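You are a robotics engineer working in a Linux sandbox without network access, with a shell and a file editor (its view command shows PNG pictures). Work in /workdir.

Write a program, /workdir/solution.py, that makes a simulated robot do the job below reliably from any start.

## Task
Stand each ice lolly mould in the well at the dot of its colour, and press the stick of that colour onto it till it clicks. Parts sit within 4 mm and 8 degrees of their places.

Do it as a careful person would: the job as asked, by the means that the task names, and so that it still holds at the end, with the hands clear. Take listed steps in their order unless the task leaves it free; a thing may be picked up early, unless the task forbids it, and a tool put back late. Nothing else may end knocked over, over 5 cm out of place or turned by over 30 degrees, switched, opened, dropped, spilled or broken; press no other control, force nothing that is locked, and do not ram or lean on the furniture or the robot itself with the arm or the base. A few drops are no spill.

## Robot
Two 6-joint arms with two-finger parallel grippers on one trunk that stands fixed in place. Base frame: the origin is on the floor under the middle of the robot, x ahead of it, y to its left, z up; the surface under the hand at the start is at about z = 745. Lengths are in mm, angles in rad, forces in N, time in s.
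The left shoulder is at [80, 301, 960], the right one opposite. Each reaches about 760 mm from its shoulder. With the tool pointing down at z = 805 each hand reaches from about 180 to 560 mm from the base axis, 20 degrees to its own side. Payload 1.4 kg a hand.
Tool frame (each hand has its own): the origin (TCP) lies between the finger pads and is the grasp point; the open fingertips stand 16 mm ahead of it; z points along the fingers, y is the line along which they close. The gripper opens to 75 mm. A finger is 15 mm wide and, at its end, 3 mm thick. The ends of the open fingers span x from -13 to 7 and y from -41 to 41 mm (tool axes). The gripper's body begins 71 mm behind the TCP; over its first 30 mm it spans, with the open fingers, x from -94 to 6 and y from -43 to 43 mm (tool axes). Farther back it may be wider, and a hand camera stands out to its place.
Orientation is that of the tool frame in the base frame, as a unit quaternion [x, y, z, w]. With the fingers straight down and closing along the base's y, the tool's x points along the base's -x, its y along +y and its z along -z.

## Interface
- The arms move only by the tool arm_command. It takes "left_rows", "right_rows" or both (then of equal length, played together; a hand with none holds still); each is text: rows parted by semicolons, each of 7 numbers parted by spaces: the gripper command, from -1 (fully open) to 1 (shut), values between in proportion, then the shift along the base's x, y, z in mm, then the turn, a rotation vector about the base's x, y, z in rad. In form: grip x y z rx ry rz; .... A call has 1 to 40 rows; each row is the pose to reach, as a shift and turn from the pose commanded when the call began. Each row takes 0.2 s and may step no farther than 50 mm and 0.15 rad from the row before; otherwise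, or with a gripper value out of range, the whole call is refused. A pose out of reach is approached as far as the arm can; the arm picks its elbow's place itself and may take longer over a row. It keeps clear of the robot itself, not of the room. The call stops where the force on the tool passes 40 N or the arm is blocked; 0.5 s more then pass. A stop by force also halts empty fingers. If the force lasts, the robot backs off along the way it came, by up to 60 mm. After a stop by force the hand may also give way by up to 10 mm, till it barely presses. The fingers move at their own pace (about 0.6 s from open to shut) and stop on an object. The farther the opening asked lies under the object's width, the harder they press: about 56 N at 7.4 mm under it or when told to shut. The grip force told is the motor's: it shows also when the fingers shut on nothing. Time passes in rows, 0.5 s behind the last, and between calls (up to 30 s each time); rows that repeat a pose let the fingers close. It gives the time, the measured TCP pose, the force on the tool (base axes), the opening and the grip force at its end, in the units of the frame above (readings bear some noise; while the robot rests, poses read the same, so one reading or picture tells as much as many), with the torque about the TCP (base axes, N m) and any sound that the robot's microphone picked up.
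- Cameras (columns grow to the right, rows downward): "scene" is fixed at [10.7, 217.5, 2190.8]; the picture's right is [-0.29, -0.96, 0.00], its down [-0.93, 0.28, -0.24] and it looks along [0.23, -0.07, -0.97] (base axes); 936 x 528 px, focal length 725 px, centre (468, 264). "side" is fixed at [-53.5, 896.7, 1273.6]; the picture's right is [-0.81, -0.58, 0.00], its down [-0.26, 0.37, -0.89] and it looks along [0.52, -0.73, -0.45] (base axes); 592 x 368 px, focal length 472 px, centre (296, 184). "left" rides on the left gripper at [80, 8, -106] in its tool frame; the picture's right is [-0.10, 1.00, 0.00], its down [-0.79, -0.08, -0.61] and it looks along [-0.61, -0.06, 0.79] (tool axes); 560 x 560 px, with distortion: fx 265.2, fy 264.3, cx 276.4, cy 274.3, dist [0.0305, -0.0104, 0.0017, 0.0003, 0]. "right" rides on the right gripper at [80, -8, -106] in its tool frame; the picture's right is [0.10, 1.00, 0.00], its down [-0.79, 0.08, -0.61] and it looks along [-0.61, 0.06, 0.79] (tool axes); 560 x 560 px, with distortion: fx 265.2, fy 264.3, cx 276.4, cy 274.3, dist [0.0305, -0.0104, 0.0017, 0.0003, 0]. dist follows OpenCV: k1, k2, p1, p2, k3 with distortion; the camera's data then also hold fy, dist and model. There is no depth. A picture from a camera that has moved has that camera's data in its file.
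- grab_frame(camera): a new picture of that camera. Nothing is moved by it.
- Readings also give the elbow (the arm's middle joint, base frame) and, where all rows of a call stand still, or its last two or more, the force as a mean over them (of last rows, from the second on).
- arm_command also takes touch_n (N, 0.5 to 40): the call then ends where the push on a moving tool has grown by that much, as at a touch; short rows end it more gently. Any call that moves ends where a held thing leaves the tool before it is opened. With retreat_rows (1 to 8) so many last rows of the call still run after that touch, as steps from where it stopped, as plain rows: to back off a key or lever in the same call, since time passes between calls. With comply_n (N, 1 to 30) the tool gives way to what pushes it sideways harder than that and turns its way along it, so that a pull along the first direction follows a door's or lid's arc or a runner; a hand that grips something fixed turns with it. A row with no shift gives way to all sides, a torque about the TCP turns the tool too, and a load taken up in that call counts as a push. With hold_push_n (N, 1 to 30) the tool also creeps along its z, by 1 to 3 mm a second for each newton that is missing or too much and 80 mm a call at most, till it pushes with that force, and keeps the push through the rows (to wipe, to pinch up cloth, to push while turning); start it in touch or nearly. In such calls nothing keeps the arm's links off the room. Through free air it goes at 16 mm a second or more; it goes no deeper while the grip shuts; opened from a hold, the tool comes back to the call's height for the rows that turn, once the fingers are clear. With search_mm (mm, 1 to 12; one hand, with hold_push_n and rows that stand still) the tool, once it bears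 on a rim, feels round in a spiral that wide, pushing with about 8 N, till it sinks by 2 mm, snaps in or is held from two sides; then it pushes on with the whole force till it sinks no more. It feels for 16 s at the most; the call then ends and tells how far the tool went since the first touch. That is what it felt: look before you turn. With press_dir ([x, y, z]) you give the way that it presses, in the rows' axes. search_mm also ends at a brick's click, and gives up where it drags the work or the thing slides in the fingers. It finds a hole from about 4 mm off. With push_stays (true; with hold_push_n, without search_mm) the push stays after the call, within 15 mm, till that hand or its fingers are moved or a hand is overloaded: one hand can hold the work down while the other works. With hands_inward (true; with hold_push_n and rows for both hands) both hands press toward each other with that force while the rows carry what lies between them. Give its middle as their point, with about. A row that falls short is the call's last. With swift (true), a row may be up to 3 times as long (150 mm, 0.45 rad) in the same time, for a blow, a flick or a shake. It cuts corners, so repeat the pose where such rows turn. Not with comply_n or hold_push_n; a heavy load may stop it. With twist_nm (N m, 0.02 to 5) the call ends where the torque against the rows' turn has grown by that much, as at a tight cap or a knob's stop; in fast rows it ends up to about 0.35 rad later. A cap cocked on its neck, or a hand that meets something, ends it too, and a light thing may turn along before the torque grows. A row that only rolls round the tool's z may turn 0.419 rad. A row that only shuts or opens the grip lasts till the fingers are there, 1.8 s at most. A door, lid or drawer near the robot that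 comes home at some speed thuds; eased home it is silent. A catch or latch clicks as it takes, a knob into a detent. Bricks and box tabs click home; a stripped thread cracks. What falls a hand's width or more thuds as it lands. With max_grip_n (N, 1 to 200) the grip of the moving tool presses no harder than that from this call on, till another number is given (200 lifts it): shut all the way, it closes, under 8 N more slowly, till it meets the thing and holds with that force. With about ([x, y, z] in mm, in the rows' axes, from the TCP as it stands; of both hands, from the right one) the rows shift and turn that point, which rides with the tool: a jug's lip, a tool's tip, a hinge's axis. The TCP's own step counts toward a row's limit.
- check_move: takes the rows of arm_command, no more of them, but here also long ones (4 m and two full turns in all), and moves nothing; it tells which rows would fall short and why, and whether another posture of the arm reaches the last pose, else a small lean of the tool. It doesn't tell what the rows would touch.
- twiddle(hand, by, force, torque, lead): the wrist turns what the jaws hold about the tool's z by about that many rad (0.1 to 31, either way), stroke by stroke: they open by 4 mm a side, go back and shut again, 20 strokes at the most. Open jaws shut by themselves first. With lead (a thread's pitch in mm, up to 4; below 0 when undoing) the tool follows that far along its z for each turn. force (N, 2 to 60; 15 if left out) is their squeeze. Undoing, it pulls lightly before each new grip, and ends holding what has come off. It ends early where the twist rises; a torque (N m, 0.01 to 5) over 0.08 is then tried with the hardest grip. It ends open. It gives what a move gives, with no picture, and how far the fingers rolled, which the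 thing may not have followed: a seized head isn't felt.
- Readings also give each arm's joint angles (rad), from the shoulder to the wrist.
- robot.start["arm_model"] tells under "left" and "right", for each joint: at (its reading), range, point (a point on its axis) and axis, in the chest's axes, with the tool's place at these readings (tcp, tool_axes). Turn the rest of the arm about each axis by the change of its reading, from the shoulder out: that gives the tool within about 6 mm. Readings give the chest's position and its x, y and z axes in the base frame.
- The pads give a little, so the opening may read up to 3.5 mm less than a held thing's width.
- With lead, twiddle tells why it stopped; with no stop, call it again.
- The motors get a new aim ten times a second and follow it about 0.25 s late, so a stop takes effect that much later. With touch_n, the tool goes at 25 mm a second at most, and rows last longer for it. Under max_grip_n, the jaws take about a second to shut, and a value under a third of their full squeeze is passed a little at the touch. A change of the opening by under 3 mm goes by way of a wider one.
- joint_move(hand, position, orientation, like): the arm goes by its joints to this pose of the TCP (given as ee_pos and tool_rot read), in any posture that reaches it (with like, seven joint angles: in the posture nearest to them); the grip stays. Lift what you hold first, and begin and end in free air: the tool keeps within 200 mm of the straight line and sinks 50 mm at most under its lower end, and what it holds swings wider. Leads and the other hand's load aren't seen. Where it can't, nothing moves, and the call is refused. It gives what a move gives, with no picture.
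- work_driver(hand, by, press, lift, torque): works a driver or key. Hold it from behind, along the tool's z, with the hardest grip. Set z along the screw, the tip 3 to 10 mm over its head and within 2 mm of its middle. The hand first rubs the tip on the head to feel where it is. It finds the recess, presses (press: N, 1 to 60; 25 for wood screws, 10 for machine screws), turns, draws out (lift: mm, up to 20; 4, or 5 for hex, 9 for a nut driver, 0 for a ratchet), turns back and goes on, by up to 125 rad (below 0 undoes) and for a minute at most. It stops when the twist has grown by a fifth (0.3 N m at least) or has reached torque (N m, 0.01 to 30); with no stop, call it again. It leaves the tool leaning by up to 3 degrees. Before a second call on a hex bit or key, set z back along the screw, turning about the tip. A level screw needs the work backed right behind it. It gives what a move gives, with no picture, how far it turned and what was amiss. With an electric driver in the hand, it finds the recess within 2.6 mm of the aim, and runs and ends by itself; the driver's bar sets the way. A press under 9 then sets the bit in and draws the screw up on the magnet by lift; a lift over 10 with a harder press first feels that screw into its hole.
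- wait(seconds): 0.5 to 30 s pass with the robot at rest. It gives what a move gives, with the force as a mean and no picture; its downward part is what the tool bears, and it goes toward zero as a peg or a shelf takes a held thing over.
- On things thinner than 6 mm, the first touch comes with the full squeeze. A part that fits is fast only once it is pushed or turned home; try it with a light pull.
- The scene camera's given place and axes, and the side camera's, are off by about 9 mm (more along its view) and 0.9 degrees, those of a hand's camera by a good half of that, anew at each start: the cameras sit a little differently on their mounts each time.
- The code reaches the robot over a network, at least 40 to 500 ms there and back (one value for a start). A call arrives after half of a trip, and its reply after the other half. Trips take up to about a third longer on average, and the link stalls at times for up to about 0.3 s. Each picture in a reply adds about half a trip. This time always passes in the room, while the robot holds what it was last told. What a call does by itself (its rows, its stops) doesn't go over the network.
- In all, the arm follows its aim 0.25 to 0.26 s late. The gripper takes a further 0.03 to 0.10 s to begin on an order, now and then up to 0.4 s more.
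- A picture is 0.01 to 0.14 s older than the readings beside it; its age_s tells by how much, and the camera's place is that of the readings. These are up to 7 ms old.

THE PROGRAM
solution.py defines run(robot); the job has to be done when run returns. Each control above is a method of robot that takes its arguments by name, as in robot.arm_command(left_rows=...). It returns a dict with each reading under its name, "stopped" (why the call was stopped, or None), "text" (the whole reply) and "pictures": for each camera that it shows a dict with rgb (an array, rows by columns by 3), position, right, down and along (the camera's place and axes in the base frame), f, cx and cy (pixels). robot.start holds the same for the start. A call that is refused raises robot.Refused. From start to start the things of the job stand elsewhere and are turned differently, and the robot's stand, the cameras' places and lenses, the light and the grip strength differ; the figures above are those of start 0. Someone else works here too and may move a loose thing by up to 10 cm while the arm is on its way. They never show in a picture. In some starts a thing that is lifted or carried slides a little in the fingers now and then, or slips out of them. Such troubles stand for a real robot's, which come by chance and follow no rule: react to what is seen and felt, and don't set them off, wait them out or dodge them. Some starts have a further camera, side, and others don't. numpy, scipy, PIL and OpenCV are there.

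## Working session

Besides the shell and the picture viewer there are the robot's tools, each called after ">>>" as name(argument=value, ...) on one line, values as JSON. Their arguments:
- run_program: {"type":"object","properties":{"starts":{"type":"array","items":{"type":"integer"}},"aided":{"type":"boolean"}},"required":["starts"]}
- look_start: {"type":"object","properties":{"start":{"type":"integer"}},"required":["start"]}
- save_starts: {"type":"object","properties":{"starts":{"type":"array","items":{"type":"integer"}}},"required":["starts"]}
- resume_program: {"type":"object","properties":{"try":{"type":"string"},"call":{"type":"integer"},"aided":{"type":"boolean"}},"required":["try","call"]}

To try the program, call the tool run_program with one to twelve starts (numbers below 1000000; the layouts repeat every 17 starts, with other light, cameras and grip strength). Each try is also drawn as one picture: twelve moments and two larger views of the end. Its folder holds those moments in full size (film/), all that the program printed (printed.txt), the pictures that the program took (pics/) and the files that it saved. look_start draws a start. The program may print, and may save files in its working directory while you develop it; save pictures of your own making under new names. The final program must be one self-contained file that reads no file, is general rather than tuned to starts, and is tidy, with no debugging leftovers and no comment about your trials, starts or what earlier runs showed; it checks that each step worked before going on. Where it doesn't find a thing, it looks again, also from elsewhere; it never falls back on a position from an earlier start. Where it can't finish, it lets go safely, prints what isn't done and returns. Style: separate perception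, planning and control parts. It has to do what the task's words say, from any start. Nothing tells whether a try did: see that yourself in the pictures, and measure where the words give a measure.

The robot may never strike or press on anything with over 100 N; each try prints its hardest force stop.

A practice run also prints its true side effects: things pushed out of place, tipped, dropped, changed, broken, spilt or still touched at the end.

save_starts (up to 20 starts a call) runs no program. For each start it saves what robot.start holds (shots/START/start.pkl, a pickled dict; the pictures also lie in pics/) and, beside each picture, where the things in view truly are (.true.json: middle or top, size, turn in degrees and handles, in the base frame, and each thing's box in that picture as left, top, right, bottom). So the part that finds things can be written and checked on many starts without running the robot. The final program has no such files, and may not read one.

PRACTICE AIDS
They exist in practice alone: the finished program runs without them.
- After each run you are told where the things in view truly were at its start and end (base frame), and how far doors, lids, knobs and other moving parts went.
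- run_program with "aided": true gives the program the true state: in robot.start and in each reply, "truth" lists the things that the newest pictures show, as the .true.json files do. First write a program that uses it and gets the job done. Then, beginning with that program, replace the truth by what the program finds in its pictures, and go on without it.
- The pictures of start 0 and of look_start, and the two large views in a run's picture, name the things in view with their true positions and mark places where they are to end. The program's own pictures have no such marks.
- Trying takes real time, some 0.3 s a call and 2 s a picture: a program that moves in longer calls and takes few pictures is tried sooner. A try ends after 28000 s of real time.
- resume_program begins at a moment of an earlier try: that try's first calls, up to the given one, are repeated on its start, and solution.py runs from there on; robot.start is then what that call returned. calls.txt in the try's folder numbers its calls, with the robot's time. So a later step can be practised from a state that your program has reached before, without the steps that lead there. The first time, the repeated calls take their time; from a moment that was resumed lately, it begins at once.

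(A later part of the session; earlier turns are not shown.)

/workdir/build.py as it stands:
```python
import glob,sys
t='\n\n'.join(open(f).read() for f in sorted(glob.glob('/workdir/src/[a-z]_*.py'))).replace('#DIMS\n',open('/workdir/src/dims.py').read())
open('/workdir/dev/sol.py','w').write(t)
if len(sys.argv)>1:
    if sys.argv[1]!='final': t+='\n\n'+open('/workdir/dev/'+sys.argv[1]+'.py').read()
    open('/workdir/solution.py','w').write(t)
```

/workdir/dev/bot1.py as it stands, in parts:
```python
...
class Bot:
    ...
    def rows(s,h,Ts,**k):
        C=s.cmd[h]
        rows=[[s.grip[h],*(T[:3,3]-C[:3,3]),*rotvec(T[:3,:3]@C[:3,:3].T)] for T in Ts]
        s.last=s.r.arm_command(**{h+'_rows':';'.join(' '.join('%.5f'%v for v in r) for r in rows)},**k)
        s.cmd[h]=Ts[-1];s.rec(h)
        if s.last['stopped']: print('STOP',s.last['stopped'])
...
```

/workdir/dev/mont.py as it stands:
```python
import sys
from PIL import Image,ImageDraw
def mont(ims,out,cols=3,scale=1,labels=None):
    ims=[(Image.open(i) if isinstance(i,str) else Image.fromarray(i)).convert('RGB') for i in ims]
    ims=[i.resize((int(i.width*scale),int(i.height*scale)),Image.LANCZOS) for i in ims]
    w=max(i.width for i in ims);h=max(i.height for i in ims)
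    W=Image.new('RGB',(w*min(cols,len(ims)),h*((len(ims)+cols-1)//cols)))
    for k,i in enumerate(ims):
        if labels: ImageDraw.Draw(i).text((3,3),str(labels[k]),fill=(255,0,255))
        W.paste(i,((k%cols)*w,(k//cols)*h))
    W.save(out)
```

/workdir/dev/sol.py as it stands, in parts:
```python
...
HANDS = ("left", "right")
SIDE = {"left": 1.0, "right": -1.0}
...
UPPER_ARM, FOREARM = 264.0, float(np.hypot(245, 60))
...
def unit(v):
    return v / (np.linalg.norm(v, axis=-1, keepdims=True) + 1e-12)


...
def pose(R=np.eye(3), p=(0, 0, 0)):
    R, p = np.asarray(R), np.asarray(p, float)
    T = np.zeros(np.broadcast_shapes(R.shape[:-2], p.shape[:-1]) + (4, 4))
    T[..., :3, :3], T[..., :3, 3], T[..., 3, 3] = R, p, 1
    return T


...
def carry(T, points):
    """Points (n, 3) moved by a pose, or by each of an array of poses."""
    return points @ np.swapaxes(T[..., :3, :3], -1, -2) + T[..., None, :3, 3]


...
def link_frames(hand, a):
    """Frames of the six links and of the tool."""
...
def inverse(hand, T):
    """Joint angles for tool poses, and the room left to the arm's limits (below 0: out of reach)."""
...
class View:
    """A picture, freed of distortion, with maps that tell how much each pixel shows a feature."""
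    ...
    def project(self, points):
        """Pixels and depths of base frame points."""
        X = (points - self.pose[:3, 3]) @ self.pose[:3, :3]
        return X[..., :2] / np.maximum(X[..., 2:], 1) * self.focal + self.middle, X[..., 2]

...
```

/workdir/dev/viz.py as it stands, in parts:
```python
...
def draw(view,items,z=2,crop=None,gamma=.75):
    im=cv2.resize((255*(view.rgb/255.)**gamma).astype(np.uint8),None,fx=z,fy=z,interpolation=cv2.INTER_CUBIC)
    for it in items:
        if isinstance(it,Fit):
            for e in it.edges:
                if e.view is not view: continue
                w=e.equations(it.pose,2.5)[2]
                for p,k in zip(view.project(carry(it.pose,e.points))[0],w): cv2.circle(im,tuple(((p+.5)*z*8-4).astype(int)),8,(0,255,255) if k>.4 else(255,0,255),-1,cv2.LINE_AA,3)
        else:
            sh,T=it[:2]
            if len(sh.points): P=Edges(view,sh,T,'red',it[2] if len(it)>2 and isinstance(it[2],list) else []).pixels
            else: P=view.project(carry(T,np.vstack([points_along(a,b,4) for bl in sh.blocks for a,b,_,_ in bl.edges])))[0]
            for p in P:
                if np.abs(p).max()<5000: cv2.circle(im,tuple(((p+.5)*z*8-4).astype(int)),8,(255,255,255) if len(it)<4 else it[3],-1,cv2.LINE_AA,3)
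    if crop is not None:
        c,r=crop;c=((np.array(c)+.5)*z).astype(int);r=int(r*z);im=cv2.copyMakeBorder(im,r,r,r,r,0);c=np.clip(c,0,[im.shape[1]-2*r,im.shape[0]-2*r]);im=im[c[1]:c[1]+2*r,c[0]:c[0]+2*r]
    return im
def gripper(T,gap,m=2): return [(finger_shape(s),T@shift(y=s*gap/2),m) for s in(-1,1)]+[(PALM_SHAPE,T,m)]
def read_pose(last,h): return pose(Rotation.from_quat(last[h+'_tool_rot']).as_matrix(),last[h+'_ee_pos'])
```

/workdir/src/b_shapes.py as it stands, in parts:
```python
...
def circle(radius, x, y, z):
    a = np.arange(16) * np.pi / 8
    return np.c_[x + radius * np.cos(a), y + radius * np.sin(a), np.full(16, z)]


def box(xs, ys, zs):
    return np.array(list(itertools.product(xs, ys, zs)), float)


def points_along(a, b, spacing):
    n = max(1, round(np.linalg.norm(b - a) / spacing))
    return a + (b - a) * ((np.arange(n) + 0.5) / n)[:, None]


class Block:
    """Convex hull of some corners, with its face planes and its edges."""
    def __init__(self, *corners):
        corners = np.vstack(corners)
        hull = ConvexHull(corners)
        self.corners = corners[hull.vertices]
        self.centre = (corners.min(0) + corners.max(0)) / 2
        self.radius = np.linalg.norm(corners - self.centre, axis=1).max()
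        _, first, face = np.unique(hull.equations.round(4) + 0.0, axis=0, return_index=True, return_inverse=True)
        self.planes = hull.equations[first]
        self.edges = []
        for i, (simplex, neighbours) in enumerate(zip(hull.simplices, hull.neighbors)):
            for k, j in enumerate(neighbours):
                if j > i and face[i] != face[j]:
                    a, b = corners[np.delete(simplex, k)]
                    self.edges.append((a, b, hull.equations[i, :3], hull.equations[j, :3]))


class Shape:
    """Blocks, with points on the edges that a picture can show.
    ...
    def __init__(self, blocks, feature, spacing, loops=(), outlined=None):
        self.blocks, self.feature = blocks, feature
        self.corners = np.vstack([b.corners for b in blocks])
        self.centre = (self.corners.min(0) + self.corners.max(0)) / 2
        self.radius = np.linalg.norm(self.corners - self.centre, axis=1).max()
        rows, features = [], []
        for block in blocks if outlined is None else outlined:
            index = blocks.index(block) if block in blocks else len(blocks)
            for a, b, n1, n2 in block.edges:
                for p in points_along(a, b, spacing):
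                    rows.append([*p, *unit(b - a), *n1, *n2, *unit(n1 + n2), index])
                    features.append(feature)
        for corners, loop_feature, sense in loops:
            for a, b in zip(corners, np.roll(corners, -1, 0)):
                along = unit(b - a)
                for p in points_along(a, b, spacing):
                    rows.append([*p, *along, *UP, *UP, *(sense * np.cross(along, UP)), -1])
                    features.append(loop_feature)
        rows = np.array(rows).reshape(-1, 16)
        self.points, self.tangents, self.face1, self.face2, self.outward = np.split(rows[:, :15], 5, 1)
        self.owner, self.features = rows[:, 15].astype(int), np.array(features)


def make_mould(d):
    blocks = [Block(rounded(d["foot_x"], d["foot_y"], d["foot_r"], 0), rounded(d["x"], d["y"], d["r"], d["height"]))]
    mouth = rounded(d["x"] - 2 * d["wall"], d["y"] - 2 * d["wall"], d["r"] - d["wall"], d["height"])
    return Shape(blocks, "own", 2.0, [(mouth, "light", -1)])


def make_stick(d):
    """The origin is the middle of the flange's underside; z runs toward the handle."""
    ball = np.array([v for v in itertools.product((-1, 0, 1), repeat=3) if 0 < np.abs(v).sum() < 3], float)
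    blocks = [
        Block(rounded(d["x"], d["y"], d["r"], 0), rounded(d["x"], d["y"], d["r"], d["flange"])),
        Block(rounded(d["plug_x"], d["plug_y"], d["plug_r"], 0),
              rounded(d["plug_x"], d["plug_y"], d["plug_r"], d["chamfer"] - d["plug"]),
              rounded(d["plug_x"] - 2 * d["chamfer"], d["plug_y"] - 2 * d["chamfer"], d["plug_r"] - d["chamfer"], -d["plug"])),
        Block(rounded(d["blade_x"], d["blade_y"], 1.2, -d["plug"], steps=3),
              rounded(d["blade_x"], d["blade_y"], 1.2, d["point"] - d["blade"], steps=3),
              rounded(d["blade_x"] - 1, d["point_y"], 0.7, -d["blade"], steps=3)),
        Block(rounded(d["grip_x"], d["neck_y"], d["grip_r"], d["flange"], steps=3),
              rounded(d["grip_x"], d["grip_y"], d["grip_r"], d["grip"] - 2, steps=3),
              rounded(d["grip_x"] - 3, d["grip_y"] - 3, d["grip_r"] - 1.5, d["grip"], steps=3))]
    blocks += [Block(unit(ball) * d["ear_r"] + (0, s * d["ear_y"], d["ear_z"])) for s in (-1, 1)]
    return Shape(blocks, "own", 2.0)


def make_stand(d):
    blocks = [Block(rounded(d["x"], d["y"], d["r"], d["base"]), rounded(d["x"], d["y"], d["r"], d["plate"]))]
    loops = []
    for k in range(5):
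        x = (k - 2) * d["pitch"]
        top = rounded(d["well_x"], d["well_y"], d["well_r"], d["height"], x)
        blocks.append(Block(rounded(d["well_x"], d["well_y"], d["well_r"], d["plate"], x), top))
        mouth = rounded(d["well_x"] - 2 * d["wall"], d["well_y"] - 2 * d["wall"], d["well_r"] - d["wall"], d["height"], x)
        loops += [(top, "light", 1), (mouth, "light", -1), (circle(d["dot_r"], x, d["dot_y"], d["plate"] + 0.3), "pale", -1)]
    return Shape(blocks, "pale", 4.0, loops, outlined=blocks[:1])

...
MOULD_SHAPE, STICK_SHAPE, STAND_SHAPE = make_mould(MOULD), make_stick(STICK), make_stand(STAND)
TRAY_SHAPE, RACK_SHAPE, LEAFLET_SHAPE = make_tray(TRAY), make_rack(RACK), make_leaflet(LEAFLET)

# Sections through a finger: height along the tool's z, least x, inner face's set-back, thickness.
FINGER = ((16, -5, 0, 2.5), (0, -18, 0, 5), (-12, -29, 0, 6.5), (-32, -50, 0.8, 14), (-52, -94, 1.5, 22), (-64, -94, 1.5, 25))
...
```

View /workdir/v/a.png

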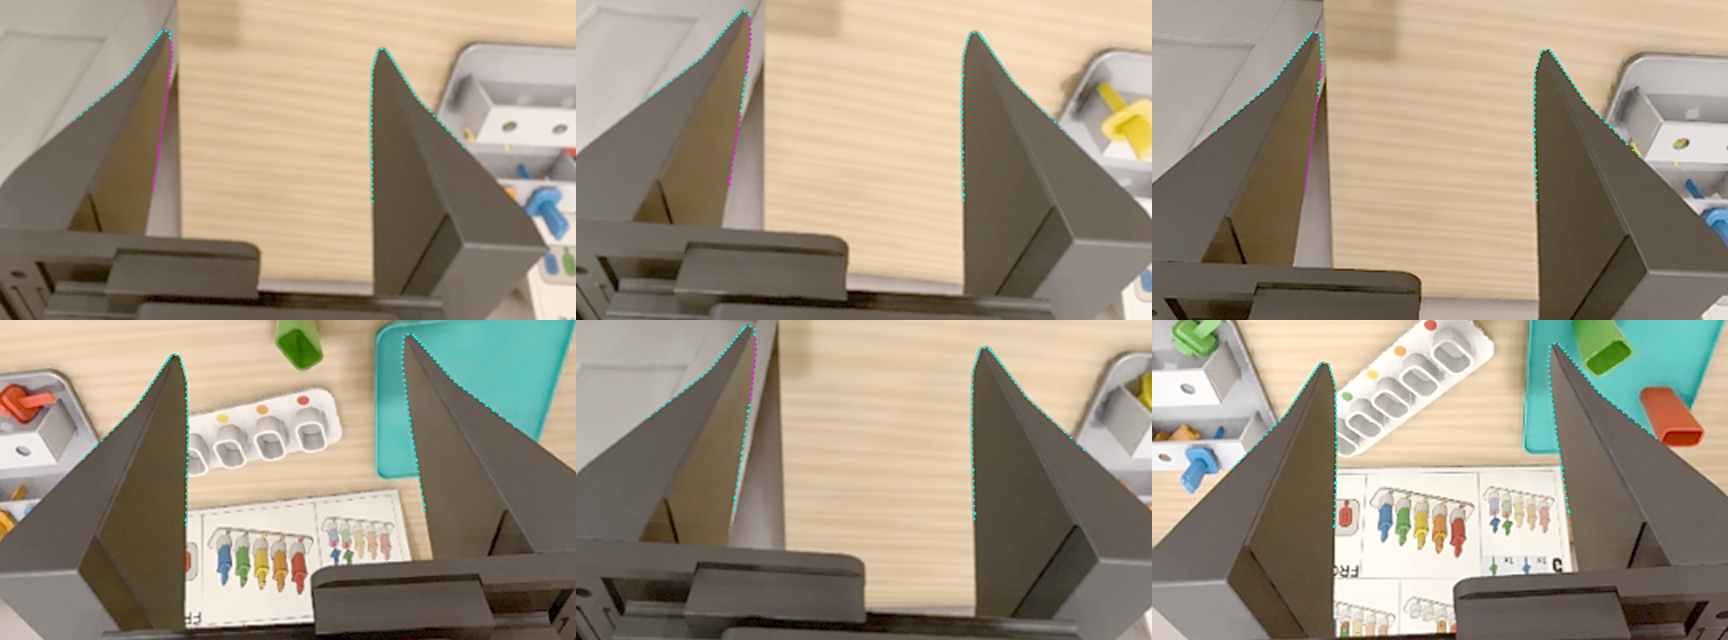

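```bash
cd /workdir; python3 - <<'E'
s=open('src/b_shapes.py').read()
a=s.index('# Sections through a finger')
s=s[:a]+'''# Sections through a finger: height along the tool's z, least x, greatest x, thickness.
FINGER = ((16, -5.8, 4.2, 3.3), (10, -11.5, 5.4, 3.5), (0, -20, 5.3, 5.4), (-12, -27.6, 5.4, 7.4), (-24, -35, 6.5, 11.2),
          (-34, -44.3, 6.5, 15.5), (-52, -94, 7, 23), (-64, -94, 7, 25))
OPEN = 75.0


def finger_blocks(sign, gap=0.0):
    sections = [box((back, front), sign * (gap / 2 + np.array([0.6, thick])), [z]) for z, back, front, thick in FINGER]
    return [Block(a, b) for a, b in zip(sections, sections[1:])]


def rod(a, b, radius):
    axis = unit(np.subtract(b, a))
    u = unit(np.cross(axis, (0.3, 0.9, 0.1)))
    ring = circle(radius, 0, 0, 0)[::2, :2] @ np.array([u, np.cross(axis, u)])
    return Block(ring + a, ring + b)


def solid(spacing, *blocks):
    return Shape(list(blocks), "dark", spacing, outlined=[])


def make_open_fingers():
    fingers = [finger_blocks(sign, OPEN) for sign in (-1, 1)]
    return Shape(fingers[0] + fingers[1], "dark", 2.0, outlined=fingers[0][:5] + fingers[1][:5])


OPEN_FINGERS = make_open_fingers()
TIP_SHAPES = {sign: solid(3.0, *finger_blocks(sign)[:3]) for sign in (-1, 1)}
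ROOT_SHAPES = {sign: solid(9.0, *finger_blocks(sign)[3:]) for sign in (-1, 1)}
PALM_SHAPE = solid(14.0, Block(box((-94, 8), (-50, 50), (-84, -58))), rod((-44, 0, -84), (-44, 0, -195), 32))
CAMERA_SHAPES = {h: solid(10.0, Block(box((68, 98), 8 * s + np.array([-15, 15]), (-128, -98))), rod((-20, 0, -125), (80, 8 * s, -116), 8))
                 for h, s in SIDE.items()}
LINK_SHAPES = {h: {1: solid(30.0, rod((0, 0, -45), (0, 0, UPPER_ARM + 45), 56)),
                   2: solid(25.0, rod((-35, 0, 45), (280, 0, 60), 52)),
                   3: solid(20.0, Block(box((-42, 42), (-42, 42), (-40, 35))), rod((-52, 0, -74), (52, 0, -74), 36))}
               for h in HANDS}
ROOM_SHAPE = solid(40.0, Block(box((-150, 150), (-450, 450), (700, 850))), Block(box((-130, 110), (-235, 235), (850, 1130))),
                   Block(box((865, 900), (-900, 900), (700, 1400))))


def gripper_bodies(hand, T, gap, margin=0.0):
    """The gripper's bodies (shape, pose, margin); the margin is least at the fingertips."""
    bodies = [(PALM_SHAPE, T, margin + 4), (CAMERA_SHAPES[hand], T, margin + 4)]
    for sign in (-1, 1):
        finger = T @ pose(p=np.multiply.outer(gap, (0, sign / 2, 0)))
        bodies += [(TIP_SHAPES[sign], finger, margin), (ROOT_SHAPES[sign], finger, margin + 2)]
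    return bodies


def link_bodies(hand, joints, margin=0.0):
    frames = link_frames(hand, joints)
    return [(shape, frames[k], margin + 8) for k, shape in LINK_SHAPES[hand].items()]
'''
s=s.replace('''        self.owner, self.features = rows[:, 15].astype(int), np.array(features)
''','''        self.owner, self.features = rows[:, 15].astype(int), np.array(features)

    def exact_distance(self, points):
        points = points.astype(np.float32)
        return np.min([(b.planes[:, :3].astype(np.float32) @ points.T + b.planes[:, 3:].astype(np.float32)).max(0) for b in self.blocks], 0)

    @cached_property
    def field(self):
        """A grid of distances to the surface, with its first corner and its cell size."""
        size = np.ptp(self.corners, axis=0)
        cell = max(1.0, (np.prod(size + 30) / 5e5) ** (1 / 3))
        axes = [np.arange(a - 15, b + 15 + cell, cell) for a, b in zip(self.corners.min(0), self.corners.max(0))]
        layers = np.stack(np.meshgrid(*axes, indexing="ij", copy=False), -1, dtype=np.float32)
        grid = np.array([self.exact_distance(layer.reshape(-1, 3)) for layer in layers]).reshape(layers.shape[:3])
        return grid, layers[0, 0, 0].copy(), cell

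    def distance(self, points):
        grid, corner, cell = self.field
        place = (points - corner) / cell
        inside = np.clip(place, 0, np.array(grid.shape) - 1)
        near = grid[tuple(np.moveaxis(np.rint(inside).astype(np.int32), -1, 0))]
        beyond = cell * np.linalg.norm(place - inside, axis=-1)
        return np.where(beyond > 0, np.hypot(near, beyond), near)

    @cached_property
    def cloud(self):
        """Points all over the surface, about as far apart as the edge points are."""
        points = []
        for block in self.blocks:
            for a, b, c in block.triangles:
                n = int(max(np.linalg.norm(u - v) for u, v in ((a, b), (b, c), (c, a))) / self.spacing * 2) + 1
                i, j = np.triu_indices(n + 1)
                points.append(a + np.outer(i / n, b - a) + np.outer(1 - j / n, c - a))
        points = np.vstack([self.corners, *points])
        points = points[self.exact_distance(points) > -0.2]
        return points[np.sort(np.unique(np.rint(points / max(self.spacing, 3.0)), axis=0, return_index=True)[1])]
''').replace("self.blocks, self.feature = blocks, feature","self.blocks, self.feature, self.spacing = blocks, feature, spacing").replace("self.corners = corners[hull.vertices]","self.corners, self.triangles = corners[hull.vertices], corners[hull.simplices]")
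open('src/b_shapes.py','w').write(s)
E
python3 build.py; cd dev; python3 - <<'E'
s=open('viz.py').read()
a=s.index('def gripper');b=s.index('def read_pose')
s=s[:a]+s[b:]
s=s.replace("else: P=view.project(carry(T,np.vstack([points_along(a,b,4) for bl in sh.blocks for a,b,_,_ in bl.edges])))[0]","else:\n                P,dd=view.project(carry(T,np.vstack([points_along(a,b,5) for bl in sh.blocks for a,b,_,_ in bl.edges])));P=P[dd>20]")
open('viz.py','w').write(s)
E
cat > t6.py <<'E'
from viz import *
ims=[]
for s,c in ((0,'side'),(3,'side'),(5,'scene'),(9,'side')):
    st=pickle.load(open(f'/workdir/shots/{s}/start.pkl','rb'))
    v=View(c,st['pictures'][c]);B=[(ROOM_SHAPE,np.eye(4),0)]
    for h in HANDS:
        T=read_pose(st,h);B+=gripper_bodies(h,T,75)+link_bodies(h,inverse(h,T)[0])
    ims.append(draw(v,[(a,b,0,(0,255,255)) for a,b,_ in B],z=1.5 if c=='side' else 1,gamma=.6))
mont(ims,'/workdir/v/a.png',2,1)
for n,sh in dict(m=MOULD_SHAPE,s=STICK_SHAPE,st=STAND_SHAPE,r=RACK_SHAPE,t=TIP_SHAPES[1],ro=ROOT_SHAPES[1],p=PALM_SHAPE,c=CAMERA_SHAPES['left'],l=LINK_SHAPES['left'][2],room=ROOM_SHAPE).items():
    t=time.time();f=sh.field;t1=time.time();print(n,f[0].shape,round(f[2],1),round(t1-t,2),len(sh.cloud),round(time.time()-t1,2))
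E
python3 t6.py
```

```text
m (58, 72, 103) 1.0 0.01 1178 0.08
s (59, 73, 122) 1.0 0.03 948 0.09
st (179, 74, 40) 1.6 0.03 4305 0.19
r (103, 118, 44) 2.1 0.04 5096 0.22
t (64, 38, 59) 1.0 0.0 227 0.0
ro (126, 53, 79) 1.1 0.01 194 0.0
p (75, 74, 95) 1.8 0.01 329 0.0
c (142, 59, 63) 1.1 0.01 111 0.0
l (147, 57, 63) 2.4 0.0 219 0.0
room (77, 130, 53) 14.2 0.01 1697 0.03
```

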